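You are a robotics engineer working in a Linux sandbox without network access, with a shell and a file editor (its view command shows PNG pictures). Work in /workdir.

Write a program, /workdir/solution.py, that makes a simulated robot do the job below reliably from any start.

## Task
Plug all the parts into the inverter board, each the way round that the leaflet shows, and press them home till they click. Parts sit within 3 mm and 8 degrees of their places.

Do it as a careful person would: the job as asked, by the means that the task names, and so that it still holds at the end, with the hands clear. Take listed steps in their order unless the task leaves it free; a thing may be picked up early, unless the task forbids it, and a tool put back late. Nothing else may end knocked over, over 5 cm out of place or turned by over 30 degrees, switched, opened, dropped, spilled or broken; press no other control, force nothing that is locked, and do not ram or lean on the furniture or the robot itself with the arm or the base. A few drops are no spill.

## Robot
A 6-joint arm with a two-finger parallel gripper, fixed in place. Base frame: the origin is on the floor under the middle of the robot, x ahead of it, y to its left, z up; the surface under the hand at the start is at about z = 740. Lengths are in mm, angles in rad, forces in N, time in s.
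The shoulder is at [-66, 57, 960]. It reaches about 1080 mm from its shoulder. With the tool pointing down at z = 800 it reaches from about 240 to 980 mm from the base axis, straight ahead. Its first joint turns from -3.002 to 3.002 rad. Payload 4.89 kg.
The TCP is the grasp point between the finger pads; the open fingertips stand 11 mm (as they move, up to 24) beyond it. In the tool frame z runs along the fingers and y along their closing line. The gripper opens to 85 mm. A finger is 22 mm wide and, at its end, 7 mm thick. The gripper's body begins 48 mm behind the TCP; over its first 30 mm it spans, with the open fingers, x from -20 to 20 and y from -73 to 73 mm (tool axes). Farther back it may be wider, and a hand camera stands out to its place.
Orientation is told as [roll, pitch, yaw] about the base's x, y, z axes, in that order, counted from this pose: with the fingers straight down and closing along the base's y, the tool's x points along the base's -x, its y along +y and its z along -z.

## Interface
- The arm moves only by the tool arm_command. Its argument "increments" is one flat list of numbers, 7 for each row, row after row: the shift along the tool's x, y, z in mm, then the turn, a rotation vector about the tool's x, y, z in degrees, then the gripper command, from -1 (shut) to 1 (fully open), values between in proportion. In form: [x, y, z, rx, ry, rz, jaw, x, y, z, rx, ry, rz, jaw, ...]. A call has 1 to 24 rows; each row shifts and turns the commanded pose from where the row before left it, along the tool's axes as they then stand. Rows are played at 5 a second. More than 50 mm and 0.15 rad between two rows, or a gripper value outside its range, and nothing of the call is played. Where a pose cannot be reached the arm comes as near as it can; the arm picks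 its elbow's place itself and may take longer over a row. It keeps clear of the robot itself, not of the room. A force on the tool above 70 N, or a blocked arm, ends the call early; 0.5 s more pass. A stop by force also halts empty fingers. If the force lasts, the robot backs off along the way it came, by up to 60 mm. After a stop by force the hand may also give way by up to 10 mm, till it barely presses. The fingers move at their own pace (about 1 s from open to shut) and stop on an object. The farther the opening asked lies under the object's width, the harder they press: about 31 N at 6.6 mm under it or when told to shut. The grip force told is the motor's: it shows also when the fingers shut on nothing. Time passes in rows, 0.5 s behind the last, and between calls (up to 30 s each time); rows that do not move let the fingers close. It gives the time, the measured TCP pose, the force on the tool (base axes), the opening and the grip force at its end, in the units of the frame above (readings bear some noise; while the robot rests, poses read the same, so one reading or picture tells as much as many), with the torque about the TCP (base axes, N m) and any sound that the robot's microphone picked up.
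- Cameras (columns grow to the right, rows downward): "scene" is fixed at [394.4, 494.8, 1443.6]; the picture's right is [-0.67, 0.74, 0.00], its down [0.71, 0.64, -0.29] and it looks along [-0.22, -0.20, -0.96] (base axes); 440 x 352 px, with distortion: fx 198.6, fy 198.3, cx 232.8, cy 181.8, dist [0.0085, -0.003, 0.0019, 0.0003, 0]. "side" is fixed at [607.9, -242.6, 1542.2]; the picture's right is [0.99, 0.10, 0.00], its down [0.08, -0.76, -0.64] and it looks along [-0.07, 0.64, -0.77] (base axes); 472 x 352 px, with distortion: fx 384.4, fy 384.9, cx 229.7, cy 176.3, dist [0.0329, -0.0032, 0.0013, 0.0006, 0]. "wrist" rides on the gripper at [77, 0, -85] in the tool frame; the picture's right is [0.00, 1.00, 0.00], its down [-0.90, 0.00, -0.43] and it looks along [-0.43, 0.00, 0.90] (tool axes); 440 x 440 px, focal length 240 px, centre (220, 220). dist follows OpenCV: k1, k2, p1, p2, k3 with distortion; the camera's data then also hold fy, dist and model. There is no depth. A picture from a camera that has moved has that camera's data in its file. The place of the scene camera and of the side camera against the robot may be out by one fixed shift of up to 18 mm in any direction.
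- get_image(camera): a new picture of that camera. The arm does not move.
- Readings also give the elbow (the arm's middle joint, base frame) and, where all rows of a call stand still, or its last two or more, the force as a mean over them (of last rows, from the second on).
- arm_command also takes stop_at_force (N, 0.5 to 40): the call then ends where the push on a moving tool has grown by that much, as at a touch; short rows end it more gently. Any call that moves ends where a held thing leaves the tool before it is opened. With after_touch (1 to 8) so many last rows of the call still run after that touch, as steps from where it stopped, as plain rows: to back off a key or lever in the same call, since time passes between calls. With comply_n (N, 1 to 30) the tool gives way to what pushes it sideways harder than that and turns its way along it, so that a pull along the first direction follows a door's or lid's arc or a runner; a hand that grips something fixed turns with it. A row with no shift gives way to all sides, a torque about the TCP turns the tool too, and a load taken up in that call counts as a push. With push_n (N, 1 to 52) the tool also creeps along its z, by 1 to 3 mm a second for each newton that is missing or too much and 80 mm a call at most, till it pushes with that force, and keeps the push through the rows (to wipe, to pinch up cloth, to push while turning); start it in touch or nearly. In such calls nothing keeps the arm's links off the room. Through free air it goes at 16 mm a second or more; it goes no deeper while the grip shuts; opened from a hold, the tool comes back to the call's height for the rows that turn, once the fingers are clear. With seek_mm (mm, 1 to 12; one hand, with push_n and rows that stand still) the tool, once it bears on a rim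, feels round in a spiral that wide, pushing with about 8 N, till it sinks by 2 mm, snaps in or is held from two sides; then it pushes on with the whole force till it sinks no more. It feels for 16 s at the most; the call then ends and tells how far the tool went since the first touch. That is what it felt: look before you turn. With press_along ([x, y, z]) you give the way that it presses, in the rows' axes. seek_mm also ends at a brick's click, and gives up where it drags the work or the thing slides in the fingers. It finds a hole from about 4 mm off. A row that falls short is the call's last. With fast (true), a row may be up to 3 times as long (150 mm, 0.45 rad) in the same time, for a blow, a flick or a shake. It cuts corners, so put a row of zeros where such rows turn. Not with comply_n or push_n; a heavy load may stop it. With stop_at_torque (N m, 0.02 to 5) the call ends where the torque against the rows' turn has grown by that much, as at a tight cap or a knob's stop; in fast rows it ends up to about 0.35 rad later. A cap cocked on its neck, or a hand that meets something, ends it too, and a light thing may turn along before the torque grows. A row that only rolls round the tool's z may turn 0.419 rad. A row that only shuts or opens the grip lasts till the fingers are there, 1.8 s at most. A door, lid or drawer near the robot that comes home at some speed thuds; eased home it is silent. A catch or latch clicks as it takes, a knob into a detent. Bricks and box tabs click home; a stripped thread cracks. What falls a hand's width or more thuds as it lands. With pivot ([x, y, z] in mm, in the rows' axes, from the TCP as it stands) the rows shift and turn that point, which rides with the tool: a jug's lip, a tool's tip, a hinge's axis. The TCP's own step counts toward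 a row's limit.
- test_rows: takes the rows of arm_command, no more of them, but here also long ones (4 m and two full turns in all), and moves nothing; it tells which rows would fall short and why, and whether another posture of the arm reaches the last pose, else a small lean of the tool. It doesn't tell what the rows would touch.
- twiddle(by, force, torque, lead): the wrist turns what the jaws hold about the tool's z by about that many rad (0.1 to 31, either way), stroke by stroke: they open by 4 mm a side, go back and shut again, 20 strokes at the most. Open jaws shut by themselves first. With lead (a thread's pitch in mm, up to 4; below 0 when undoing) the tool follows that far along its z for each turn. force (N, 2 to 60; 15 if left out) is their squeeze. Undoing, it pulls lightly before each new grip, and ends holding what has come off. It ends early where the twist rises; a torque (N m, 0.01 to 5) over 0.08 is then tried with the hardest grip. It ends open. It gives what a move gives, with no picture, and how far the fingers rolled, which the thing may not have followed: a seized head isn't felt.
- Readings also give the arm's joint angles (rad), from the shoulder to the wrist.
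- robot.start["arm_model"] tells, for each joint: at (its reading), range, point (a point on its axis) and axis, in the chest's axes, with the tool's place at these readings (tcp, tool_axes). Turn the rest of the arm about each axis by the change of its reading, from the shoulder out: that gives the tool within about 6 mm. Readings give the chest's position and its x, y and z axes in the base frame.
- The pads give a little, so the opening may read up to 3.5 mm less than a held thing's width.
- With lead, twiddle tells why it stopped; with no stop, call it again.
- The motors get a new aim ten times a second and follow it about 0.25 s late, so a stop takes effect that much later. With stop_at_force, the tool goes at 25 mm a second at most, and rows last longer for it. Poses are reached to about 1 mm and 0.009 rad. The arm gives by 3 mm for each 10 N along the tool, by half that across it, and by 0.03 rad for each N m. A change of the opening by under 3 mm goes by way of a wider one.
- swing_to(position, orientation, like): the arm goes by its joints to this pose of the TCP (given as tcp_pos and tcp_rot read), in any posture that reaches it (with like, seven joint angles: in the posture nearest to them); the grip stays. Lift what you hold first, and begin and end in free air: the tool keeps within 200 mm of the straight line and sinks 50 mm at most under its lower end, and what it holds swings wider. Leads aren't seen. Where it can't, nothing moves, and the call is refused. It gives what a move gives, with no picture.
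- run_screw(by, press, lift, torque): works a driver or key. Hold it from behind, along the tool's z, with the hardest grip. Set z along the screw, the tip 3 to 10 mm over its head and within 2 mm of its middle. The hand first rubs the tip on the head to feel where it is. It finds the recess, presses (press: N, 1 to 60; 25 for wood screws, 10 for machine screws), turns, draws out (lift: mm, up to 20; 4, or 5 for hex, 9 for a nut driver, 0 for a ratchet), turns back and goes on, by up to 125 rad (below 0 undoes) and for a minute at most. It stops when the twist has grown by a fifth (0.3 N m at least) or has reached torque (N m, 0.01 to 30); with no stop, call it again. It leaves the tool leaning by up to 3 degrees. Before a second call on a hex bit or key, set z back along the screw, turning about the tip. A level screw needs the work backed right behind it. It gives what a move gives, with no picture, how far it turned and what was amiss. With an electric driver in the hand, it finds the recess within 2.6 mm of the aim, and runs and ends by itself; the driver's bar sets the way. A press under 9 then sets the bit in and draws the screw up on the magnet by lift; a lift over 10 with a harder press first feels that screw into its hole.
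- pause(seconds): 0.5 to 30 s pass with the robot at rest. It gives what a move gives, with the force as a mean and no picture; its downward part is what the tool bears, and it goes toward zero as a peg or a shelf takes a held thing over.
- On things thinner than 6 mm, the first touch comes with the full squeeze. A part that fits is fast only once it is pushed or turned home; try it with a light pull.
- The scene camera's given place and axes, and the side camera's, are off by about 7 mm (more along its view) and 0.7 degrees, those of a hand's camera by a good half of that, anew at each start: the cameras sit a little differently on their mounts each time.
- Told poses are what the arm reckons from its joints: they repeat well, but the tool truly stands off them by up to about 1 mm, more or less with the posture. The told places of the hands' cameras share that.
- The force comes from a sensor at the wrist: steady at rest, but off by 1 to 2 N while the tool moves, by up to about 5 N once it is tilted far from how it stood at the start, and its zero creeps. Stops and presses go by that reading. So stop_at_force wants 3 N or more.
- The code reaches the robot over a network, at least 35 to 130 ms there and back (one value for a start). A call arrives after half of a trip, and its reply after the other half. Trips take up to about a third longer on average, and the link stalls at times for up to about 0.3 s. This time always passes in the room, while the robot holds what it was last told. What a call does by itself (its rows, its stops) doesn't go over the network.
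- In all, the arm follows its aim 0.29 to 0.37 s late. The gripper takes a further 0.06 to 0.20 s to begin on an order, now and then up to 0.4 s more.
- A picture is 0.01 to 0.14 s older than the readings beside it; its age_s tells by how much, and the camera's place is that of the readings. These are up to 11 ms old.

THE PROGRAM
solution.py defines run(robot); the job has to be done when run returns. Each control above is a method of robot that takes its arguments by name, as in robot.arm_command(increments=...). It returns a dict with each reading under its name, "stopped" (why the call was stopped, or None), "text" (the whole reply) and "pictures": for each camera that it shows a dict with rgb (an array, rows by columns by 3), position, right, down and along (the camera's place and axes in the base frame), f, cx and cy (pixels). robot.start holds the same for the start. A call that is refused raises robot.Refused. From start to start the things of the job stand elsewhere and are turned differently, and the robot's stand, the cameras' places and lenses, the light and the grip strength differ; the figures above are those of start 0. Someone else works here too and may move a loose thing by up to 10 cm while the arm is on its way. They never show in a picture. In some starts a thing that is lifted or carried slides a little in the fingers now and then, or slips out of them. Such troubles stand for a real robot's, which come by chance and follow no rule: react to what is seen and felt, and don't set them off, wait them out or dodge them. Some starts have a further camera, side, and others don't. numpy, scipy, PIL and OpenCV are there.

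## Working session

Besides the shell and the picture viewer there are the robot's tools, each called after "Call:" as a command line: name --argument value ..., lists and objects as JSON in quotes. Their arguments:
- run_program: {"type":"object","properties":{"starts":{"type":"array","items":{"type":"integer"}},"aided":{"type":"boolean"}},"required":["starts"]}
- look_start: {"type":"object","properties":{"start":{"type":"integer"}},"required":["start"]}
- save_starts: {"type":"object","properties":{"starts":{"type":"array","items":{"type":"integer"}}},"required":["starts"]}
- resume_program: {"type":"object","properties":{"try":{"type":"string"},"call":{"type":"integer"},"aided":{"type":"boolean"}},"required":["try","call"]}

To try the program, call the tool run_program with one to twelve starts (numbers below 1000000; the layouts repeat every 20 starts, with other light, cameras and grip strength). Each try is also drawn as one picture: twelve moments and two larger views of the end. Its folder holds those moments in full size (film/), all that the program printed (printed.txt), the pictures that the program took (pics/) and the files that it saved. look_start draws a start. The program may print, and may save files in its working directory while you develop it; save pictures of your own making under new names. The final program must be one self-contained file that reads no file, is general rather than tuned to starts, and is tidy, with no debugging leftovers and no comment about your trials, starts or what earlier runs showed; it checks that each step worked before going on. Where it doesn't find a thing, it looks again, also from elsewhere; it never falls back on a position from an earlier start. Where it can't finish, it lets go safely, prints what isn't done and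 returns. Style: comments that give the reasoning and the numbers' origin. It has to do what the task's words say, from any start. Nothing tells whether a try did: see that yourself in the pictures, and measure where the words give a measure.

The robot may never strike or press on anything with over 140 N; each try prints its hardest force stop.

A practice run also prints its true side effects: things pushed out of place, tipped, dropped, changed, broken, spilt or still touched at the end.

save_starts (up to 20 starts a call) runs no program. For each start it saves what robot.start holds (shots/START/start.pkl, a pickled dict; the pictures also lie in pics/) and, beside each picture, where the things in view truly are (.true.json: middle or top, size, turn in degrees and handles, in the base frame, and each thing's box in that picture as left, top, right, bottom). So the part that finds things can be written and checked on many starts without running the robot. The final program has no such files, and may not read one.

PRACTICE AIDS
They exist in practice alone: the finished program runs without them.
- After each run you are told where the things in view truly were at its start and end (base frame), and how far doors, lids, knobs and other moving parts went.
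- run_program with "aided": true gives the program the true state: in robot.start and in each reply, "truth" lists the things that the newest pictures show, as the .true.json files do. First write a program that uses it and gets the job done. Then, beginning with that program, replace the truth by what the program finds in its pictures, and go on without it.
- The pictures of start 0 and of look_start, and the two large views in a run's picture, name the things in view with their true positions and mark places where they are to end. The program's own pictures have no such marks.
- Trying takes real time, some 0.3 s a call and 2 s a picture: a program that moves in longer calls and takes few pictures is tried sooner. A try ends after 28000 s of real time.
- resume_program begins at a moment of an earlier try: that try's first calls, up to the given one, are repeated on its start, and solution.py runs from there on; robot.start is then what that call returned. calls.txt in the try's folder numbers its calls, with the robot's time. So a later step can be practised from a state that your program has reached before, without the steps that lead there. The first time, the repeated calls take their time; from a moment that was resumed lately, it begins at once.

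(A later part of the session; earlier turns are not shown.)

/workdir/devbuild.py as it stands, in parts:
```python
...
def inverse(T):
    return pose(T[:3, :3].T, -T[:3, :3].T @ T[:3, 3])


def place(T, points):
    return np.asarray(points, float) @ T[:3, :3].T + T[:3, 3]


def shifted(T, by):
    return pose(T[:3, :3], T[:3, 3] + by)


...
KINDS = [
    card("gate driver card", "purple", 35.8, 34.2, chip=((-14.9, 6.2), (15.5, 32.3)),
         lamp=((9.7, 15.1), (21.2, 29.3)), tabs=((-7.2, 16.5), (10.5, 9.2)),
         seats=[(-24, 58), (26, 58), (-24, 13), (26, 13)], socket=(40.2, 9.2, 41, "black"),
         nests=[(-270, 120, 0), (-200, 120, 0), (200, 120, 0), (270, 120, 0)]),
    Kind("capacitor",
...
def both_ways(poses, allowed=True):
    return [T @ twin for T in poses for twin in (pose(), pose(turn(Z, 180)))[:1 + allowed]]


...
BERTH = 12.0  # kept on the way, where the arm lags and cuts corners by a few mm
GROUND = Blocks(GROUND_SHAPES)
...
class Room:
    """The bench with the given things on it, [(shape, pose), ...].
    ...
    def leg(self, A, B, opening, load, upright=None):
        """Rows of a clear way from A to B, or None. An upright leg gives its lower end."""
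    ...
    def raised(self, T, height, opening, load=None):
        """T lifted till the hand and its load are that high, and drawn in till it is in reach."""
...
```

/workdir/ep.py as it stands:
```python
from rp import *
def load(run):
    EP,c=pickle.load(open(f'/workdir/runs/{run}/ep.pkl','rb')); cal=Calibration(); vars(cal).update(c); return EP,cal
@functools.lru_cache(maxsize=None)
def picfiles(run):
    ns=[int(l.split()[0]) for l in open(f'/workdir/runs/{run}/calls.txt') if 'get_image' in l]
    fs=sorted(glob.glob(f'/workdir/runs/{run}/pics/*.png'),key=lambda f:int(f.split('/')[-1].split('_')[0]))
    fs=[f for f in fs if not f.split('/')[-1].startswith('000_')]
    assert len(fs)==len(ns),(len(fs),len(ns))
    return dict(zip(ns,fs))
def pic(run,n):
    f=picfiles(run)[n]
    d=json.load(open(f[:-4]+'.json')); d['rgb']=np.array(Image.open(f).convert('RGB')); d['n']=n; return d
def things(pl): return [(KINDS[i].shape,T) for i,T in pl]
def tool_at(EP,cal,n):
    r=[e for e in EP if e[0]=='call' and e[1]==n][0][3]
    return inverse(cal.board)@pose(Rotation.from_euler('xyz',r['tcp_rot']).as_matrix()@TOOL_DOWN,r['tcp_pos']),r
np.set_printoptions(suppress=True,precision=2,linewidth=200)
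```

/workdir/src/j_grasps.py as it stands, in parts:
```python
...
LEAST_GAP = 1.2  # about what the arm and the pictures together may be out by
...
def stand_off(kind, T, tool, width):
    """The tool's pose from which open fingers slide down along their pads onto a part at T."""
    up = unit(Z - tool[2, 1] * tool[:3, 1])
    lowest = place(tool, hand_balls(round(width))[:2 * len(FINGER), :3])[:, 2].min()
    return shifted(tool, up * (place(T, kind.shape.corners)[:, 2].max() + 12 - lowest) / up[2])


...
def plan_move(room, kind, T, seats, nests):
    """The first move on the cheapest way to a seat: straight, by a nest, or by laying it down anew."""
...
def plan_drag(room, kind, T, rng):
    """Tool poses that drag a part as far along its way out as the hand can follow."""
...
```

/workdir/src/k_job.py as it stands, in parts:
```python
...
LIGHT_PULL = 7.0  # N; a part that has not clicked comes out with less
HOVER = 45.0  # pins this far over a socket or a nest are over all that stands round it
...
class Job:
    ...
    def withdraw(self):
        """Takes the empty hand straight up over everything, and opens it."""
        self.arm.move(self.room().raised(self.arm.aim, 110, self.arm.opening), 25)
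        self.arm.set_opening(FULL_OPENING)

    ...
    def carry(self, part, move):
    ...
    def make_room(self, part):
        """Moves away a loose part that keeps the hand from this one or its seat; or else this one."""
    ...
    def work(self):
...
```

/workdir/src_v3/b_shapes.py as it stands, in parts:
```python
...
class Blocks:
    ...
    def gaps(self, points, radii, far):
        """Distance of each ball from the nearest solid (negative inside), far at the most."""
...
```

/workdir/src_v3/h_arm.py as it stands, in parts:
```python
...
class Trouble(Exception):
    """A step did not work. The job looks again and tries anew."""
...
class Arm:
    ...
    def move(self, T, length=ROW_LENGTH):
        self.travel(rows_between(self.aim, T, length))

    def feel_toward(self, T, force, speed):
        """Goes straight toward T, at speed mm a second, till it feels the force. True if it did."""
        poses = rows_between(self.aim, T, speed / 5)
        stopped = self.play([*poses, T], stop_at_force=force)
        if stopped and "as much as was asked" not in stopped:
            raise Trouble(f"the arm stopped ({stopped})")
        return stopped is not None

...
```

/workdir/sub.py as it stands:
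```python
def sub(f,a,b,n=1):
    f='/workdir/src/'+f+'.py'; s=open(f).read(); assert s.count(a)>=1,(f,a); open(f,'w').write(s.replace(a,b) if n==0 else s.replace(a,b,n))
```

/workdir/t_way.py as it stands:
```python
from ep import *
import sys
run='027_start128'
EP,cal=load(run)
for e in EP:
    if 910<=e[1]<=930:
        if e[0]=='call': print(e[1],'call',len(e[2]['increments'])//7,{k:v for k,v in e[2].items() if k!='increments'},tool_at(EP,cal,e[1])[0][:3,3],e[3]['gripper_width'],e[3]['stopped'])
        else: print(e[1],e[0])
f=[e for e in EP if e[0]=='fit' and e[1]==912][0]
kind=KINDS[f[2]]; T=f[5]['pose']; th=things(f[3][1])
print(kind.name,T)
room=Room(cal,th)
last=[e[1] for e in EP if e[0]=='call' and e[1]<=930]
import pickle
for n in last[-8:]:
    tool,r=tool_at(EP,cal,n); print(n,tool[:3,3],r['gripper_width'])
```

```bash
cd /workdir && export OMP_NUM_THREADS=1 && cat >> t_way.py <<'E'
tool,_=tool_at(EP,cal,920); grip=inverse(tool)@T
start,_=tool_at(EP,cal,921)
load_=place(grip,kind.shape.corners)
print('grip',grip)
for seat in both_ways(kind.seats,kind.reversible):
    if np.linalg.norm(seat[:3,3]-(-112,-73,41))<3:
        goal=shifted(seat,(kind.pin_length+HOVER)*Z)@inverse(grip)
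        print('goal',goal, room.gaps([goal],20.3,load_), 'start',room.gaps([start],20.3,load_))
        print([np.round(room.gaps([shifted(start,h*Z)],20.3,load_),1) for h in range(0,80,5)])
        for height in (70,100,125,160,220,320):
            up,over=(room.raised(T_,height,20.3,load_) for T_ in (start,goal))
            print(height,up[:3,3],over[:3,3],[l is not None for l in (room.leg(start,up,20.3,load_,start),room.leg(up,over,20.3,load_),room.leg(over,goal,20.3,load_,goal))])
E
python3 t_way.py | tail -22; cat src/b_shapes.py | sed -n 60,140p
```

```text
917 [53.36 33.11 97.41] 28.3
918 [52.19 32.97 70.41] 28.3
919 [52.19 32.97 70.41] 20.3
920 [52.19 32.97 70.41] 20.3
921 [52.36 33.4  88.31] 20.3
922 [52.29 33.47 88.21] 20.3
923 [52.29 33.47 88.21] 20.3
grip [[ 0.01  1.   -0.01 11.82]
 [ 1.   -0.01  0.    0.03]
 [ 0.   -0.01 -1.   30.99]
 [ 0.    0.    0.    1.  ]]
goal [[   0.01    1.      0.   -112.13]
 [   1.     -0.01   -0.01  -84.63]
 [  -0.01    0.     -1.    125.56]
 [   0.      0.      0.      1.  ]] (np.float64(20.99236581341954), np.float64(24.0)) start (np.float64(2.5739415330246693), np.float64(24.0))
[array([ 2.6, 24. ]), array([-0.6, 24. ]), array([-0.6, 24. ]), array([ 1.5, 24. ]), array([ 3.4, 24. ]), array([ 6., 24.]), array([ 8.5, 24. ]), array([11.4, 24. ]), array([15.4, 24. ]), array([19.8, 24. ]), array([24., 24.]), array([24., 24.]), array([24., 24.]), array([24., 24.]), array([24., 24.]), array([24., 24.])]
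70 [ 52.36  33.4  109.43] [-112.13  -84.63  125.56] [False, False, True]
100 [ 52.36  33.4  139.43] [-112.13  -84.63  139.56] [False, True, True]
125 [ 52.36  33.4  164.43] [-112.13  -84.63  164.56] [False, True, True]
160 [ 52.36  33.4  199.43] [-112.13  -84.63  199.56] [False, True, True]
220 [ 52.36  33.4  259.43] [-112.13  -84.63  259.56] [False, True, True]
320 [ 52.36  33.4  359.43] [-112.13  -84.63  359.56] [False, True, True]
        n = len(self.outline)
        low, high, up = self.corners[:n], self.corners[n:], self.axes[2]
        for i in range(n):
            j = (i + 1) % n
            if self.facing:
                add(high[i], high[j], self.facing * up, self.facing * up)
            else:
                add(low[i], low[j], self.normals[i], -up)
                add(high[i], high[j], self.normals[i], up)
                add(low[j], high[j], self.normals[i], self.normals[j],
                    self.smooth and self.side_paints[i] == self.side_paints[j])
        return np.array(rows)

    def skin(self, spacing):
        """Rows of: a point of the surface, its normal, the area that it stands for, its paint."""
        def spread(a, b):
            count = max(1, int(abs(b - a) / spacing + 0.6))
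            return a + (b - a) * (np.arange(count) + 0.5) / count

        low, high = self.outline.min(0), self.outline.max(0)
        grid = np.array(list(itertools.product(spread(low[0], high[0]), spread(low[1], high[1]))))
        grid = grid[(grid @ self.outward.T <= self.offsets[:-2] + 1e-6).all(1)]
        area = cv2.contourArea(self.outline.astype(np.float32))
        patches = [(self.lift(grid, height), sign * self.axes[2], area, self.paint)
                   for sign, height in ((-1, self.lo), (1, self.hi))
                   if self.facing in (0, sign) and len(grid)]
        if not self.facing:
            for corner, step, normal, paint in zip(self.outline, self.steps, self.normals,
                                                   self.side_paints):
                length = np.linalg.norm(step)
                s, h = np.meshgrid(spread(0, length) / length, spread(self.lo, self.hi))
                patches.append((self.lift(corner + s.reshape(-1, 1) * step, h.ravel()), normal,
                                length * (self.hi - self.lo), paint))
        return np.vstack([np.c_[points, np.tile(np.r_[normal, area / len(points), PAINT[paint]],
                                                (len(points), 1))]
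                          for points, normal, area, paint in patches])


def rectangle(a, b):
    return [(a[0], b[0]), (a[1], b[0]), (a[1], b[1]), (a[0], b[1])]


def span(width, middle=0.0):
    return middle - width / 2, middle + width / 2


def circle(radius, a=0.0, b=0.0, count=8):
    angles = (np.arange(count) + 0.5) * 2 * np.pi / count
    # The corners lie as far outside the true circle as the sides' middles lie inside it.
    radius = radius * 2 / (1 + np.cos(np.pi / count))
    return np.c_[a + radius * np.cos(angles), b + radius * np.sin(angles)]


def box(x, y, z, paint, **more):
    return Prism(rectangle(x, y), z[0], z[1], paint, **more)


def mark(outline, height, paint, axis="z", facing=1, crisp=True):
    return Prism(outline, height, height, paint, axis, facing=facing, crisp=crisp)


class Shape:
    """Prisms in one frame."""

    def __init__(self, prisms, edge_spacing=2.0):
        self.prisms, self.edge_spacing = prisms, edge_spacing
        self.solids = [p for p in prisms if not p.facing]
        self.corners = np.vstack([p.corners for p in self.solids])
        self.normals = np.vstack([p.normals for p in self.solids])
        self.offsets = np.concatenate([p.offsets for p in self.solids])
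        self.first_face = np.cumsum([0] + [len(p.offsets) for p in self.solids[:-1]])
        self.middle = (self.corners.min(0) + self.corners.max(0)) / 2
        self.radius = np.linalg.norm(self.corners - self.middle, axis=1).max()
        self.blocks = np.array([p.block() for p in self.solids])
        # The paints that each solid may show, its marks' included, as a set of bits.
        self.solid_paints = np.array([
            sum(1 << PAINT[paint] for paint in {solid.paint, *solid.side_paints} | {
                m.paint for m in prisms if m.facing and
                (m.corners.mean(0) @ solid.normals.T - solid.offsets).max() < 1})
            for solid in self.solids])
```

```bash
cd /workdir && export OMP_NUM_THREADS=1 && grep -n -B6 -A3 "no clear way" runs/027_start134/log.txt | head -60; grep -l "no clear way" runs/*/log.txt | head -20; grep -c "no clear way" runs/02[0-7]*/log.txt | grep -v ":0"
```

```text
246-  found fuse [59.6 -41.3 35.4] [-0.03 1.00 0.04] [1.88 0.69 0.40 0.79]
247-  fit 1 [60.0 -41.1 35.3] [-0.02 1.00 0.05] dbt,lead,str [1.30 133 2.44]
248-  fit 2 [59.9 -41.1 35.1] [0.00 1.00 0.05] dbt,lead,str [0.22 346 2.28]
249-  fit 3 [59.8 -41.2 35.1] [0.00 -1.00 0.05] dbt,lead,str [0.20 344 2.28]
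250-      #409 truth-inspected [1.56 0.14 -0.07] tilt 87/87
251-  plan floor [-115 165 4.3] 19.9 28.8 [2.50 6.0] lean [3.0 0.00]
252:fuse: there is no clear way; looking again.
253-fuse 805
254-  fit 1 [-407 -59.5 0.34] [-0.20 0.96 0.17] dbt,lead,str [1.34 160 2.46]
255-  fit 2 [-408 -59.5 -0.96] [-0.21 0.97 0.15] dbt,lead,str [0.23 379 2.59]
--
283-  found fuse [11.7 -47.5 38.1] [-0.11 0.99 0.03] [2.42 0.90 0.65 0.87]
284-  fit 1 [11.8 -48.0 38.9] [-0.13 0.99 0.03] dbt,lead,str [1.14 152 2.14]
285-  fit 2 [11.9 -47.3 37.8] [-0.12 0.99 0.03] dbt,lead,str [0.23 446 2.25]
286-  fit 3 [11.9 -47.2 37.7] [0.13 -0.99 0.03] dbt,lead,str [0.23 523 2.37]
287-      #487 truth-inspected [1.50 0.18 -0.74] tilt 89/88
288-  drag [31.5 -56.7 69.3] [-7.5 0.00 0.00] 0.0 [-0.11 0.17 -0.98]
289:fuse: there is no clear way; looking again.
290-fuse 1029
291-  fit 1 [11.5 -47.1 38.1] [0.13 -0.99 0.04] dbt,lead,str [1.58 93.7 2.54]
292-  fit 2 [11.8 -47.1 37.7] [0.13 -0.99 0.03] dbt,lead,str [0.27 308 2.39]
runs/014_start14/log.txt
runs/027_start128/log.txt
runs/027_start134/log.txt
runs/027_start128/log.txt:1
runs/027_start134/log.txt:2
```

```bash
cd /workdir && export OMP_NUM_THREADS=1 && cat > t_way2.py <<'E'
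from ep import *
run='027_start134'
EP,cal=load(run)
for n in (409,487):
    f=[e for e in EP if e[0]=='fit' and e[1]==n]
    f=f[0]
    kind=KINDS[f[2]]; T=f[5]['pose']; th=things(f[3][1])
    last=[e[1] for e in EP if e[0]=='call' and e[1]<=n][-1]
    start,_=tool_at(EP,cal,last)
    room=Room(cal,th); full=Room(cal,th+[(kind.shape,T)])
    if n==409:
        seats=both_ways(kind.seats,kind.reversible)
        mv=plan_move(room,kind,T,seats,[]); print(mv.cost,mv.width,mv.slacks)
        opening=mv.width+2*mv.slacks[0]; goal=stand_off(kind,T,T@mv.hold,mv.width)
    else:
        way=plan_drag(room,kind,T,np.random.default_rng(0)); print(len(way))
        if len(way)<1: continue
        opening=0; goal=shifted(way[0],15*Z)
    print('start',start[:3,3],full.gaps([start],opening),'goal',goal[:3,3],goal[:3,2],full.gaps([goal],opening))
    print([np.round(full.gaps([shifted(goal,h*Z)],opening)[0],1) for h in range(0,80,5)])
    for height in (70,100,125,160,220,320):
        up,over=(full.raised(T_,height,opening) for T_ in (start,goal))
        print(height,up[:3,3],over[:3,3],[l is not None for l in (full.leg(start,up,opening,None,start),full.leg(up,over,opening,None),full.leg(over,goal,opening,None,goal))])
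E
timeout 500 python3 t_way2.py
```

```text
18.06545245688384 28.8 [2.5 6. ]
start [-51.1  -10.96 113.6 ] (np.float64(15.724830101585269), np.float64(24.0)) goal [ 48.04 -34.41  76.83] [-0.05  0.03 -1.  ] (np.float64(12.609576894101977), np.float64(24.0))
[np.float64(12.6), np.float64(11.9), np.float64(11.7), np.float64(10.7), np.float64(10.7), np.float64(11.0), np.float64(13.0), np.float64(15.9), np.float64(18.7), np.float64(22.4), np.float64(24.0), np.float64(24.0), np.float64(24.0), np.float64(24.0), np.float64(24.0), np.float64(24.0)]
70 [-51.1  -10.96 113.6 ] [ 48.04 -34.41  94.02] [True, False, True]
100 [-51.1  -10.96 129.13] [ 48.04 -34.41 124.02] [True, True, False]
125 [-51.1  -10.96 154.13] [ 48.04 -34.41 149.02] [True, True, False]
160 [-51.1  -10.96 189.13] [ 48.04 -34.41 184.02] [True, True, False]
220 [-51.1  -10.96 249.13] [ 48.04 -34.41 244.02] [True, True, False]
320 [-51.1  -10.96 349.13] [ 48.04 -34.41 344.02] [True, True, False]
6
start [ -9.2   31.64 114.37] (np.float64(15.530935995116316), np.float64(24.0)) goal [ 21.71 -53.37  85.55] [-0.24  0.05 -0.97] (np.float64(2.2025042666314576), np.float64(24.0))
[np.float64(2.2), np.float64(2.2), np.float64(2.2), np.float64(2.2), np.float64(4.4), np.float64(9.0), np.float64(13.8), np.float64(18.8), np.float64(23.2), np.float64(24.0), np.float64(24.0), np.float64(24.0), np.float64(24.0), np.float64(24.0), np.float64(24.0), np.float64(24.0)]
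70 [ -9.2   31.64 114.37] [ 21.71 -53.37  96.65] [True, False, True]
100 [ -9.2   31.64 124.51] [ 21.71 -53.37 126.65] [True, True, True]
125 [ -9.2   31.64 149.51] [ 21.71 -53.37 151.65] [True, True, True]
160 [ -9.2   31.64 184.51] [ 21.71 -53.37 186.65] [True, True, True]
220 [ -9.2   31.64 244.51] [ 21.71 -53.37 246.65] [True, True, True]
320 [ -9.2   31.64 344.51] [ 21.71 -53.37 346.65] [True, True, True]
```

```bash
cd /workdir && export OMP_NUM_THREADS=1 && python3 - <<'E'
from sub import sub
sub('i_room','''            # Close to its end the way can be no wider than that is.
            ground, berth, length = GROUND, min(BERTH, min(self.gaps([upright], opening, load)) - 1.5), 25
''','''            # Close over its lower end the way can be no wider than the things there leave it.
            end, narrowest = (min(self.gaps([shifted(upright, up * Z) for up in ups], opening, load))
                              for ups in ([0], range(0, 60, 6)))
            ground, berth, length = GROUND, min(BERTH, (narrowest if narrowest > 1 else end) - 1.5), 25
''')
sub('k_job','''        arm.move(shifted(arm.aim, (kind.pin_length + 10) * Z), 6)

''','''        arm.move(shifted(arm.aim, (kind.pin_length + 10) * Z), 6)
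        # Where it only just clears something that stands out over it, it is eased past that.
        room, way = self.room(), [shifted(arm.aim, up * Z) for up in range(4, 60, 4)]
        tight = [T for T in way if -5 < room.gaps([T], width, self.load())[0] < LEAST_GAP]
        if tight and arm.feel_toward(shifted(tight[-1], 4 * Z), LIGHT_PULL, 15):
            raise Trouble(f"the {kind.name} has caught on something")

''')
sub('j_grasps','''        tool = self.pose @ hold
        away = stand_off''','''        tool = self.pose @ hold
        if tool[2, 2] > -0.2:
            return -99.0  # a hand that lies so flat is in the table
        away = stand_off''')
sub('h_arm','''    """A step did not work. The job looks again and tries anew."""

''','''    """A step did not work. The job looks again and tries anew."""


# A fit or a plan that breaks down numerically is just one more step that did not work.
SETBACKS = (Trouble, ArithmeticError, ValueError)

''')
sub('k_job','''                return self.withdraw()
            except Trouble as trouble:''','''                return self.withdraw()
            except SETBACKS as trouble:''')
sub('k_job','''            return True
        except Trouble as trouble:''','''            return True
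        except SETBACKS as trouble:''')
sub('k_job','''            self.work()
        except Trouble as trouble:''','''            self.work()
        except SETBACKS as trouble:''')
sub('k_job','''            return self.carry(part, move) if move.goal else self.make_room(part)
        except Trouble:''','''            return self.carry(part, move) if move.goal else self.make_room(part)
        except SETBACKS:''')
E
sed -n 1,22p src/h_arm.py; timeout 300 python3 t_way2.py | grep -v float64; python3 t_way.py | tail -6; cat build.py; cat sim.py | head -40
```

```text
# ======================================================================================
# Driving the arm
# ======================================================================================

ROW_LENGTH, ROW_TURN, ROWS_A_CALL = 46.0, 8.2, 24  # just under the robot's limits; mm, degrees


class Trouble(Exception):
    """A step did not work. The job looks again and tries anew."""


# A fit or a plan that breaks down numerically is just one more step that did not work.
SETBACKS = (Trouble, ArithmeticError, ValueError)


def rows_between(A, B, length=ROW_LENGTH):
    """Poses on the straight way from A to B, with B but without A."""
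    distance, angle = apart(A, B)
    count = max(1, math.ceil(max(distance / length, angle / ROW_TURN)))
    return [between(A, B, (i + 1) / count) for i in range(count)]

18.06545245688384 28.8 [2.5 6. ]
70 [-51.1  -10.96 113.6 ] [ 48.04 -34.41  94.02] [True, False, True]
100 [-51.1  -10.96 129.13] [ 48.04 -34.41 124.02] [True, True, True]
125 [-51.1  -10.96 154.13] [ 48.04 -34.41 149.02] [True, True, True]
160 [-51.1  -10.96 189.13] [ 48.04 -34.41 184.02] [True, True, True]
220 [-51.1  -10.96 249.13] [ 48.04 -34.41 244.02] [True, True, True]
320 [-51.1  -10.96 349.13] [ 48.04 -34.41 344.02] [True, True, True]
6
70 [ -9.2   31.64 114.37] [ 21.71 -53.37  96.65] [True, False, True]
100 [ -9.2   31.64 124.51] [ 21.71 -53.37 126.65] [True, True, True]
125 [ -9.2   31.64 149.51] [ 21.71 -53.37 151.65] [True, True, True]
160 [ -9.2   31.64 184.51] [ 21.71 -53.37 186.65] [True, True, True]
220 [ -9.2   31.64 244.51] [ 21.71 -53.37 246.65] [True, True, True]
320 [ -9.2   31.64 344.51] [ 21.71 -53.37 346.65] [True, True, True]
70 [ 52.36  33.4  109.43] [-112.13  -84.63  125.56] [False, False, True]
100 [ 52.36  33.4  139.43] [-112.13  -84.63  139.56] [False, True, True]
125 [ 52.36  33.4  164.43] [-112.13  -84.63  164.56] [False, True, True]
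160 [ 52.36  33.4  199.43] [-112.13  -84.63  199.56] [False, True, True]
220 [ 52.36  33.4  259.43] [-112.13  -84.63  259.56] [False, True, True]
320 [ 52.36  33.4  359.43] [-112.13  -84.63  359.56] [False, True, True]
import glob,sys,os
src=''.join(open(f).read() for f in ['src/a_geometry.py','src/a2_paints.py']+[f for f in sorted(glob.glob('src/[b-z]*.py'))])
dev=src+'\n\ndef log(*args):\n    print(*args)\n'
open('devbuild.py','w').write(dev)
if sys.argv[1:]: src=dev+''.join(open(f).read() for f in sys.argv[1:])
else: src=''.join(l for l in src.splitlines(True) if not l.strip().startswith('log(') and not l.rstrip().endswith('# dev'))
open('solution.py','w').write(src)
import sys,time,os; sys.path.insert(0,'/workdir'); os.makedirs('/tmp/w',exist_ok=True); os.chdir('/tmp/w')
import fake,S,numpy as np
kw=dict(a.split('=') for a in sys.argv[1:] if '=' in a); kw={k:eval(v) for k,v in kw.items()}
for n in [int(a) for a in sys.argv[1:] if '=' not in a]:
    r=fake.Robot(n,**kw); t=time.time(); S.run(r)
    print('RESULT',n,kw,'seated',sum(p.seated for p in r.parts),'/',len(r.parts),'sim %.0f real %.0f calls %d pics %d'%(r.t,time.time()-t,r.calls,r.pics),[e[0] for e in r.events],flush=True)
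```

```bash
cd /workdir && export OMP_NUM_THREADS=1 && python3 build.py && awk 'length>110' solution.py; python3 -m pyflakes solution.py 2>/dev/null; wc -l solution.py; grep -n "log(\|# dev\|\.stopped\|\.why\|arm\.time\|open(" solution.py; timeout 560 python3 sim.py 3 2>&1 | tail -3
```

```text
2545 solution.py
852:        colours = np.log(self.view.tones[row + self.low[1], column + self.low[0]] + 12)
928:    logs = np.log(rgb.astype(np.float32) + 12)
  final relay [4993.81    0.96    0.19] [-0.05  0.09  0.3 ]
All parts are plugged in.
RESULT 3 {} seated 15 / 15 sim 759 real 115 calls 383 pics 118 []
```

Call:
run_program --starts '[40,41,42,43,44,45,46,47,48,49]'

```text
start 40: the program ran to its end; ended at 995 s after 519 calls; force stops 0; side effects: none; picture: runs/028_start40/film.png
truly, at the start (base frame, mm): gate driver card middle [555.0, 555.0, 771.0], turned -45.0 degrees; gate driver card middle [505.0, 605.0, 771.0], turned -45.0 degrees; gate driver card middle [838.0, 272.0, 771.0], turned -45.0 degrees; gate driver card middle [887.0, 223.0, 771.0], turned -45.0 degrees; round capacitor middle [255.0, 595.0, 763.0], turned 130.0 degrees; round capacitor middle [428.0, 436.0, 771.0], turned -130.0 degrees; round capacitor middle [614.0, 551.0, 771.0], turned -11.0 degrees; ring choke middle [927.0, 294.0, 757.0], turned 3.0 degrees; current sensor middle [744.0, 103.0, 755.0], turned -104.0 degrees; control card middle [749.0, 170.0, 774.0], turned -45.0 degrees; black relay middle [710.0, 140.0, 765.0], turned 51.0 degrees; yellow fuse middle [515.0, 269.0, 752.0], turned 102.0 degrees; yellow fuse middle [358.0, 659.0, 744.0], turned 101.0 degrees; orange terminal block middle [341.0, 454.0, 763.0], turned -135.0 degrees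; green terminal block middle [786.0, 378.0, 763.0], turned -135.0 degrees
truly, at the end (base frame, mm): gate driver card middle [672.0, 352.0, 802.0], turned -45.0 degrees; gate driver card middle [640.0, 320.0, 802.0], turned -45.0 degrees; gate driver card middle [604.0, 355.0, 802.0], turned -45.0 degrees; gate driver card middle [636.0, 387.0, 802.0], turned -45.0 degrees; round capacitor middle [589.0, 440.0, 804.0], turned -45.0 degrees; round capacitor middle [557.0, 407.0, 804.0], turned -45.0 degrees; round capacitor middle [523.0, 373.0, 803.0], turned -45.0 degrees; ring choke middle [721.0, 304.0, 805.0], turned 135.0 degrees; current sensor middle [688.0, 271.0, 798.0], turned -45.0 degrees; control card middle [595.0, 307.0, 805.0], turned -45.0 degrees; black relay middle [661.0, 236.0, 798.0], turned -45.0 degrees; yellow fuse middle [535.0, 316.0, 797.0], turned 135.0 degrees; yellow fuse middle [567.0, 285.0, 797.0], turned 135.0 degrees; orange terminal block middle [485.0, 361.0, 795.0], turned -45.0 degrees; green terminal block middle [604.0, 243.0, 796.0], turned -45.0 degrees; inverter main board middle [615.0, 333.0, 770.0], turned -45.0 degrees
All parts are plugged in.

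start 41: the program ran to its end; ended at 1116 s after 577 calls; force stops 0; side effects: none; picture: runs/028_start41/film.png
truly, at the start (base frame, mm): gate driver card middle [626.0, 555.0, 771.0], turned -45.0 degrees; gate driver card middle [576.0, 604.0, 771.0], turned -45.0 degrees; gate driver card middle [908.0, 272.0, 771.0], turned -45.0 degrees; gate driver card middle [958.0, 223.0, 771.0], turned -45.0 degrees; round capacitor middle [852.0, 432.0, 771.0], turned 72.0 degrees; round capacitor middle [603.0, 651.0, 771.0], turned 0.0 degrees; round capacitor middle [398.0, 655.0, 763.0], turned 165.0 degrees; ring choke middle [1047.0, 247.0, 757.0], turned 18.0 degrees; current sensor middle [793.0, 441.0, 755.0], turned 24.0 degrees; control card middle [820.0, 169.0, 774.0], turned -45.0 degrees; black relay middle [745.0, 121.0, 765.0], turned 89.0 degrees; yellow fuse middle [369.0, 561.0, 752.0], turned 164.0 degrees; yellow fuse middle [695.0, 553.0, 752.0], turned 92.0 degrees; orange terminal block middle [512.0, 400.0, 763.0], turned -90.0 degrees; green terminal block middle [990.0, 304.0, 763.0], turned -142.0 degrees
truly, at the end (base frame, mm): gate driver card middle [743.0, 351.0, 802.0], turned -45.0 degrees; gate driver card middle [711.0, 320.0, 802.0], turned -45.0 degrees; gate driver card middle [675.0, 355.0, 802.0], turned -45.0 degrees; gate driver card middle [707.0, 387.0, 802.0], turned -45.0 degrees; round capacitor middle [594.0, 373.0, 803.0], turned -45.0 degrees; round capacitor middle [661.0, 440.0, 803.0], turned -45.0 degrees; round capacitor middle [628.0, 406.0, 803.0], turned -45.0 degrees; ring choke middle [792.0, 304.0, 806.0], turned 135.0 degrees; current sensor middle [759.0, 271.0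, 798.0], turned -45.0 degrees; control card middle [665.0, 307.0, 805.0], turned -45.0 degrees; black relay middle [732.0, 236.0, 799.0], turned -45.0 degrees; yellow fuse middle [606.0, 316.0, 798.0], turned 135.0 degrees; yellow fuse middle [638.0, 284.0, 797.0], turned 135.0 degrees; orange terminal block middle [556.0, 361.0, 796.0], turned -45.0 degrees; green terminal block middle [675.0, 243.0, 795.0], turned -45.0 degrees; inverter kit board middle [728.0, 375.0, 750.0], turned -45.0 degrees
fuse: the fuse has moved; looking again.
fuse: the fuse is not where it was; looking again.
All parts are plugged in.

start 42: the program ran to its end; ended at 908 s after 479 calls; force stops 0; side effects: none; picture: runs/028_start42/film.png
truly, at the start (base frame, mm): gate driver card middle [519.0, 590.0, 771.0], turned -45.0 degrees; gate driver card middle [470.0, 640.0, 771.0], turned -45.0 degrees; gate driver card middle [802.0, 308.0, 771.0], turned -45.0 degrees; gate driver card middle [852.0, 258.0, 771.0], turned -45.0 degrees; round capacitor middle [612.0, 633.0, 771.0], turned 120.0 degrees; round capacitor middle [301.0, 495.0, 771.0], turned 53.0 degrees; round capacitor middle [367.0, 470.0, 771.0], turned 79.0 degrees; ring choke middle [669.0, 153.0, 757.0], turned 61.0 degrees; current sensor middle [888.0, 123.0, 755.0], turned 157.0 degrees; control card middle [714.0, 205.0, 774.0], turned -45.0 degrees; black relay middle [783.0, 463.0, 765.0], turned -15.0 degrees; yellow fuse middle [519.0, 645.0, 752.0], turned -43.0 degrees; yellow fuse middle [196.0, 530.0, 744.0], turned 167.0 degrees; orange terminal block middle [396.0, 437.0, 763.0], turned 40.0 degrees; green terminal block middle [816.0, 400.0, 763.0], turned 13.0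 degrees
truly, at the end (base frame, mm): gate driver card middle [636.0, 387.0, 802.0], turned -45.0 degrees; gate driver card middle [604.0, 355.0, 802.0], turned -45.0 degrees; gate driver card middle [569.0, 390.0, 802.0], turned -45.0 degrees; gate driver card middle [601.0, 422.0, 802.0], turned -45.0 degrees; round capacitor middle [521.0, 442.0, 804.0], turned -45.0 degrees; round capacitor middle [554.0, 475.0, 803.0], turned -45.0 degrees; round capacitor middle [488.0, 409.0, 803.0], turned -45.0 degrees; ring choke middle [686.0, 340.0, 805.0], turned 135.0 degrees; current sensor middle [653.0, 306.0, 798.0], turned -45.0 degrees; control card middle [559.0, 342.0, 805.0], turned -45.0 degrees; black relay middle [625.0, 271.0, 798.0], turned -45.0 degrees; yellow fuse middle [500.0, 351.0, 797.0], turned 135.0 degrees; yellow fuse middle [532.0, 320.0, 797.0], turned 135.0 degrees; orange terminal block middle [450.0, 396.0, 795.0], turned -45.0 degrees; green terminal block middle [569.0, 279.0, 796.0], turned -45.0 degrees; inverter main board middle [580.0, 368.0, 770.0], turned -45.0 degrees
All parts are plugged in.

start 43: the program ran to its end; ended at 1105 s after 524 calls; force stops 0; side effects: none; picture: runs/028_start43/film.png
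truly, at the start (base frame, mm): gate driver card middle [685.0, -50.0, 771.0], turned -90.0 degrees; gate driver card middle [685.0, 20.0, 771.0], turned -90.0 degrees; gate driver card middle [685.0, -450.0, 771.0], turned -90.0 degrees; gate driver card middle [685.0, -520.0, 771.0], turned -90.0 degrees; round capacitor middle [492.0, -25.0, 771.0], turned -171.0 degrees; round capacitor middle [706.0, -128.0, 771.0], turned -47.0 degrees; round capacitor middle [780.0, 8.0, 771.0], turned 144.0 degrees; ring choke middle [491.0, -602.0, 757.0], turned 31.0 degrees; current sensor middle [722.0, -268.0, 755.0], turned 13.0 degrees; control card middle [550.0, -460.0, 774.0], turned -90.0 degrees; black relay middle [747.0, -416.0, 765.0], turned 155.0 degrees; yellow fuse middle [728.0, -177.0, 752.0], turned 131.0 degrees; yellow fuse middle [627.0, 159.0, 747.0], turned -62.0 degrees; orange terminal block middle [429.0, -82.0, 750.0], turned -115.0 degrees; green terminal block middle [704.0, -681.0, 755.0], turned 124.0 degrees; inverter main board middle [570.0, -250.0, 770.0], turned -90.0 degrees
truly, at the end (base frame, mm): gate driver card middle [624.0, -277.0, 802.0], turned -90.0 degrees; gate driver card middle [579.0, -277.0, 802.0], turned -90.0 degrees; gate driver card middle [579.0, -226.0, 802.0], turned -90.0 degrees; gate driver card middle [624.0, -226.0, 802.0], turned -90.0 degrees; round capacitor middle [628.0, -156.0, 803.0], turned -90.0 degrees; round capacitor middle [534.0, -157.0, 803.0], turned -90.0 degrees; round capacitor middle [581.0, -156.0, 803.0], turned -90.0 degrees; ring choke middle [625.0, -346.0, 806.0], turned -90.0 degrees; current sensor middle [578.0, -345.0, 798.0], turned -90.0 degrees; control card middle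 [538.0, -254.0, 805.0], turned -90.0 degrees; black relay middle [534.0, -351.0, 799.0], turned -90.0 degrees; yellow fuse middle [502.0, -250.0, 798.0], turned 90.0 degrees; yellow fuse middle [502.0, -206.0, 797.0], turned 90.0 degrees; orange terminal block middle [497.0, -138.0, 796.0], turned -90.0 degrees; green terminal block middle [499.0, -305.0, 795.0], turned -90.0 degrees; inverter kit board middle [630.0, -250.0, 750.0], turned -90.0 degrees
All parts are plugged in.

start 44: the program ran to its end; ended at 1163 s after 590 calls; force stops 0; side effects: none; picture: runs/028_start44/film.png
truly, at the start (base frame, mm): gate driver card middle [685.0, 0.0, 771.0], turned -90.0 degrees; gate driver card middle [685.0, 70.0, 771.0], turned -90.0 degrees; gate driver card middle [685.0, -400.0, 771.0], turned -90.0 degrees; gate driver card middle [685.0, -470.0, 771.0], turned -90.0 degrees; round capacitor middle [771.0, -195.0, 771.0], turned -75.0 degrees; round capacitor middle [404.0, 177.0, 763.0], turned 99.0 degrees; round capacitor middle [422.0, 30.0, 755.0], turned -88.0 degrees; ring choke middle [550.0, -556.0, 757.0], turned -117.0 degrees; current sensor middle [469.0, -495.0, 755.0], turned 158.0 degrees; control card middle [550.0, -410.0, 774.0], turned -90.0 degrees; black relay middle [743.0, -272.0, 765.0], turned 36.0 degrees; yellow fuse middle [491.0, -19.0, 752.0], turned -126.0 degrees; yellow fuse middle [777.0, 49.0, 752.0], turned 55.0 degrees; orange terminal block middle [726.0, 93.0, 763.0], turned 84.0 degrees; green terminal block middle [624.0, -359.0, 763.0], turned -1.0 degrees; inverter main board middle [570.0, -200.0, 770.0], turned -90.0 degrees
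truly, at the end (base frame, mm): gate driver card middle [624.0, -227.0, 802.0], turned -90.0 degrees; gate driver card middle [579.0, -227.0, 802.0], turned -90.0 degrees; gate driver card middle [579.0, -176.0, 802.0], turned -90.0 degrees; gate driver card middle [624.0, -177.0, 802.0], turned -90.0 degrees; round capacitor middle [534.0, -106.0, 803.0], turned -90.0 degrees; round capacitor middle [581.0, -106.0, 803.0], turned -90.0 degrees; round capacitor middle [628.0, -107.0, 804.0], turned -90.0 degrees; ring choke middle [625.0, -295.0, 805.0], turned -90.0 degrees; current sensor middle [578.0, -295.0, 798.0], turned -90.0 degrees; control card middle [538.0, -204.0, 805.0], turned -90.0 degrees; black relay middle [534.0, -301.0, 798.0], turned -90.0 degrees; yellow fuse middle [502.0, -201.0, 798.0], turned 90.0 degrees; yellow fuse middle [502.0, -156.0, 797.0], turned 90.0 degrees; orange terminal block middle [498.0, -88.0, 796.0], turned -90.0 degrees; green terminal block middle [498.0, -255.0, 796.0], turned -90.0 degrees; inverter main board middle [570.0, -200.0, 770.0], turned -90.0 degrees
orange terminal block: the arm was stopped (stopped in row 23: the held thing left the tool; the commanded pose is now the measured one); looking again.
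All parts are plugged in.

start 45: the program ran to its end; ended at 1042 s after 545 calls; force stops 0; side effects: none; picture: runs/028_start45/film.png
truly, at the start (base frame, mm): gate driver card middle [100.0, 685.0, 771.0], turned 0.0 degrees; gate driver card middle [30.0, 685.0, 771.0], turned 0.0 degrees; gate driver card middle [500.0, 685.0, 771.0], turned 0.0 degrees; gate driver card middle [570.0, 685.0, 771.0], turned 0.0 degrees; round capacitor middle [188.0, 768.0, 771.0], turned -52.0 degrees; round capacitor middle [106.0, 460.0, 771.0], turned 107.0 degrees; round capacitor middle [35.0, 726.0, 771.0], turned -80.0 degrees; ring choke middle [721.0, 679.0, 749.0], turned -137.0 degrees; current sensor middle [594.0, 475.0, 755.0], turned 5.0 degrees; control card middle [510.0, 550.0, 774.0], turned 0.0 degrees; black relay middle [438.0, 763.0, 765.0], turned -145.0 degrees; yellow fuse middle [25.0, 512.0, 752.0], turned -16.0 degrees; yellow fuse middle [60.0, 528.0, 752.0], turned 101.0 degrees; orange terminal block middle [-3.0, 425.0, 750.0], turned 135.0 degrees; green terminal block middle [552.0, 772.0, 763.0], turned -54.0 degrees
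truly, at the end (base frame, mm): gate driver card middle [327.0, 624.0, 802.0], turned 0.0 degrees; gate driver card middle [327.0, 579.0, 802.0], turned 0.0 degrees; gate driver card middle [276.0, 579.0, 802.0], turned 0.0 degrees; gate driver card middle [277.0, 624.0, 802.0], turned 0.0 degrees; round capacitor middle [206.0, 534.0, 803.0], turned 0.0 degrees; round capacitor middle [207.0, 628.0, 804.0], turned 0.0 degrees; round capacitor middle [206.0, 581.0, 803.0], turned 0.0 degrees; ring choke middle [395.0, 625.0, 805.0], turned 0.0 degrees; current sensor middle [395.0, 578.0, 798.0], turned 0.0 degrees; control card middle [305.0, 538.0, 805.0], turned 0.0 degrees; black relay middle [401.0, 534.0, 799.0], turned 0.0 degrees; yellow fuse middle [255.0, 502.0, 798.0], turned 180.0 degrees; yellow fuse middle [300.0, 502.0, 797.0], turned 180.0 degrees; orange terminal block middle [189.0, 498.0, 796.0], turned 0.0 degrees; green terminal block middle [355.0, 499.0, 796.0], turned 0.0 degrees; inverter kit board middle [300.0, 630.0, 750.0], turned 0.0 degrees
ring choke: the arm was stopped (stopped in row 8: the held thing left the tool; the commanded pose is now the measured one); looking again.
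All parts are plugged in.

start 46: the program ran to its end; ended at 1021 s after 506 calls; force stops 0; side effects: none; picture: runs/028_start46/film.png
truly, at the start (base frame, mm): gate driver card middle [555.0, 484.0, 771.0], turned -45.0 degrees; gate driver card middle [505.0, 534.0, 771.0], turned -45.0 degrees; gate driver card middle [838.0, 202.0, 771.0], turned -45.0 degrees; gate driver card middle [887.0, 152.0, 771.0], turned -45.0 degrees; round capacitor middle [284.0, 393.0, 755.0], turned -47.0 degrees; round capacitor middle [587.0, 529.0, 771.0], turned -161.0 degrees; round capacitor middle [367.0, 397.0, 771.0], turned 40.0 degrees; ring choke middle [935.0, -4.0, 753.0], turned -158.0 degrees; current sensor middle [662.0, 55.0, 755.0], turned 58.0 degrees; control card middle [749.0, 99.0, 774.0], turned -45.0 degrees; black relay middle [803.0, 321.0, 765.0], turned -63.0 degrees; yellow fuse middle [740.0, 414.0, 752.0], turned 92.0 degrees; yellow fuse middle [651.0, 460.0, 752.0], turned -12.0 degrees; orange terminal block middle [440.0, 332.0, 763.0], turned 131.0 degrees; green terminal block middle [759.0, 351.0, 763.0], turned -123.0 degrees; inverter main board middle [615.0, 262.0, 770.0], turned -45.0 degrees
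truly, at the end (base frame, mm): gate driver card middle [672.0, 281.0, 802.0], turned -45.0 degrees; gate driver card middle [640.0, 250.0, 802.0], turned -45.0 degrees; gate driver card middle [605.0, 285.0, 802.0], turned -45.0 degrees; gate driver card middle [636.0, 317.0, 802.0], turned -45.0 degrees; round capacitor middle [524.0, 303.0, 804.0], turned -45.0 degrees; round capacitor middle [557.0, 336.0, 804.0], turned -45.0 degrees; round capacitor middle [590.0, 369.0, 803.0], turned -45.0 degrees; ring choke middle [721.0, 234.0, 805.0], turned -45.0 degrees; current sensor middle [688.0, 201.0, 798.0], turned -45.0 degrees; control card middle [595.0, 236.0, 805.0], turned -45.0 degrees; black relay middle [661.0, 166.0, 799.0], turned -45.0 degrees; yellow fuse middle [536.0, 245.0, 797.0], turned 135.0 degrees; yellow fuse middle [568.0, 214.0, 797.0], turned 135.0 degrees; orange terminal block middle [485.0, 290.0, 795.0], turned -45.0 degrees; green terminal block middle [604.0, 173.0, 796.0], turned -45.0 degrees; inverter main board middle [615.0, 262.0, 770.0], turned -45.0 degrees
fuse: the fuse has slid, and the fingers no longer fit beside it; looking again.
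All parts are plugged in.

start 47: the program ran to its end; ended at 1088 s after 547 calls; force stops 0; side effects: none; picture: runs/028_start47/film.png
truly, at the start (base frame, mm): gate driver card middle [50.0, 685.0, 771.0], turned 0.0 degrees; gate driver card middle [-20.0, 685.0, 771.0], turned 0.0 degrees; gate driver card middle [450.0, 685.0, 771.0], turned 0.0 degrees; gate driver card middle [520.0, 685.0, 771.0], turned 0.0 degrees; round capacitor middle [66.0, 763.0, 771.0], turned 149.0 degrees; round capacitor middle [-54.0, 775.0, 771.0], turned 52.0 degrees; round capacitor middle [126.0, 428.0, 755.0], turned -2.0 degrees; ring choke middle [543.0, 518.0, 757.0], turned 156.0 degrees; current sensor middle [533.0, 774.0, 755.0], turned 135.0 degrees; control card middle [460.0, 550.0, 774.0], turned 0.0 degrees; black relay middle [372.0, 421.0, 754.0], turned -71.0 degrees; yellow fuse middle [-96.0, 460.0, 752.0], turned -91.0 degrees; yellow fuse middle [198.0, 746.0, 752.0], turned 130.0 degrees; orange terminal block middle [177.0, 707.0, 763.0], turned 55.0 degrees; green terminal block middle [387.0, 678.0, 763.0], turned 176.0 degrees
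truly, at the end (base frame, mm): gate driver card middle [277.0, 624.0, 802.0], turned 0.0 degrees; gate driver card middle [276.0, 579.0, 802.0], turned 0.0 degrees; gate driver card middle [226.0, 579.0, 802.0], turned 0.0 degrees; gate driver card middle [226.0, 624.0, 802.0], turned 0.0 degrees; round capacitor middle [155.0, 628.0, 804.0], turned 0.0 degrees; round capacitor middle [156.0, 581.0, 804.0], turned 0.0 degrees; round capacitor middle [156.0, 534.0, 803.0], turned 0.0 degrees; ring choke middle [345.0, 625.0, 805.0], turned -180.0 degrees; current sensor middle [345.0, 578.0, 798.0], turned 0.0 degrees; control card middle [254.0, 538.0, 805.0], turned 0.0 degrees; black relay middle [350.0, 534.0, 798.0], turned 0.0 degrees; yellow fuse middle [250.0, 502.0, 798.0], turned -180.0 degrees; yellow fuse middle [205.0, 502.0, 798.0], turned 0.0 degrees; orange terminal block middle [138.0, 498.0, 796.0], turned 0.0 degrees; green terminal block middle [305.0, 499.0, 796.0], turned 0.0 degrees; inverter main board middle [250.0, 570.0, 770.0], turned 0.0 degrees
All parts are plugged in.

start 48: the program ran to its end; ended at 1044 s after 509 calls; force stops 0; side effects: none; picture: runs/028_start48/film.png
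truly, at the start (base frame, mm): gate driver card middle [590.0, 590.0, 771.0], turned -45.0 degrees; gate driver card middle [541.0, 640.0, 771.0], turned -45.0 degrees; gate driver card middle [873.0, 307.0, 771.0], turned -45.0 degrees; gate driver card middle [923.0, 258.0, 771.0], turned -45.0 degrees; round capacitor middle [621.0, 652.0, 771.0], turned 24.0 degrees; round capacitor middle [453.0, 431.0, 771.0], turned -36.0 degrees; round capacitor middle [418.0, 472.0, 771.0], turned -146.0 degrees; ring choke middle [772.0, 146.0, 757.0], turned 19.0 degrees; current sensor middle [798.0, 93.0, 755.0], turned -69.0 degrees; control card middle [785.0, 205.0, 774.0], turned -45.0 degrees; black relay middle [889.0, 390.0, 765.0], turned 22.0 degrees; yellow fuse middle [418.0, 706.0, 747.0], turned -161.0 degrees; yellow fuse middle [369.0, 496.0, 752.0], turned 1.0 degrees; orange terminal block middle [322.0, 604.0, 755.0], turned 177.0 degrees; green terminal block middle [958.0, 295.0, 763.0], turned 47.0 degrees
truly, at the end (base frame, mm): gate driver card middle [707.0, 387.0, 802.0], turned -45.0 degrees; gate driver card middle [675.0, 355.0, 802.0], turned -45.0 degrees; gate driver card middle [640.0, 390.0, 802.0], turned -45.0 degrees; gate driver card middle [672.0, 422.0, 802.0], turned -45.0 degrees; round capacitor middle [592.0, 442.0, 803.0], turned -45.0 degrees; round capacitor middle [559.0, 409.0, 803.0], turned -45.0 degrees; round capacitor middle [625.0, 475.0, 804.0], turned -45.0 degrees; ring choke middle [757.0, 339.0, 805.0], turned 135.0 degrees; current sensor middle [724.0, 306.0, 798.0], turned -45.0 degrees; control card middle [631.0, 342.0, 805.0], turned -45.0 degrees; black relay middle [696.0, 272.0, 799.0], turned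 -45.0 degrees; yellow fuse middle [603.0, 319.0, 797.0], turned 135.0 degrees; yellow fuse middle [571.0, 351.0, 797.0], turned 135.0 degrees; orange terminal block middle [520.0, 395.0, 796.0], turned -45.0 degrees; green terminal block middle [640.0, 279.0, 795.0], turned -45.0 degrees; inverter kit board middle [693.0, 410.0, 750.0], turned -45.0 degrees
All parts are plugged in.

start 49: the program ran to its end; ended at 1056 s after 528 calls; force stops 0; side effects: none; picture: runs/028_start49/film.png
truly, at the start (base frame, mm): gate driver card middle [685.0, 50.0, 771.0], turned -90.0 degrees; gate driver card middle [685.0, 120.0, 771.0], turned -90.0 degrees; gate driver card middle [685.0, -350.0, 771.0], turned -90.0 degrees; gate driver card middle [685.0, -420.0, 771.0], turned -90.0 degrees; round capacitor middle [705.0, -17.0, 771.0], turned 58.0 degrees; round capacitor middle [741.0, -120.0, 771.0], turned -178.0 degrees; round capacitor middle [664.0, 261.0, 763.0], turned -10.0 degrees; ring choke middle [783.0, -232.0, 757.0], turned 9.0 degrees; current sensor middle [506.0, -452.0, 755.0], turned 54.0 degrees; control card middle [550.0, -360.0, 774.0], turned -90.0 degrees; black relay middle [549.0, -532.0, 765.0], turned -16.0 degrees; yellow fuse middle [477.0, 242.0, 751.0], turned 134.0 degrees; yellow fuse middle [506.0, 151.0, 752.0], turned -96.0 degrees; orange terminal block middle [543.0, 254.0, 755.0], turned -42.0 degrees; green terminal block middle [499.0, -526.0, 763.0], turned 38.0 degrees; inverter main board middle [570.0, -150.0, 770.0], turned -90.0 degrees
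truly, at the end (base frame, mm): gate driver card middle [624.0, -176.0, 802.0], turned -90.0 degrees; gate driver card middle [579.0, -176.0, 802.0], turned -90.0 degrees; gate driver card middle [579.0, -126.0, 802.0], turned -90.0 degrees; gate driver card middle [624.0, -126.0, 802.0], turned -90.0 degrees; round capacitor middle [628.0, -56.0, 803.0], turned -90.0 degrees; round capacitor middle [534.0, -56.0, 803.0], turned -90.0 degrees; round capacitor middle [581.0, -56.0, 804.0], turned -90.0 degrees; ring choke middle [625.0, -245.0, 805.0], turned -90.0 degrees; current sensor middle [578.0, -245.0, 798.0], turned -90.0 degrees; control card middle [538.0, -154.0, 805.0], turned -90.0 degrees; black relay middle [534.0, -250.0, 798.0], turned -90.0 degrees; yellow fuse middle [502.0, -150.0, 797.0], turned 90.0 degrees; yellow fuse middle [502.0, -105.0, 797.0], turned -90.0 degrees; orange terminal block middle [498.0, -38.0, 796.0], turned -90.0 degrees; green terminal block middle [499.0, -205.0, 795.0], turned -90.0 degrees; inverter main board middle [570.0, -150.0, 770.0], turned -90.0 degrees
current sensor: the fingers shut at 22 mm, not on the current sensor; looking again.
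All parts are plugged in.
```

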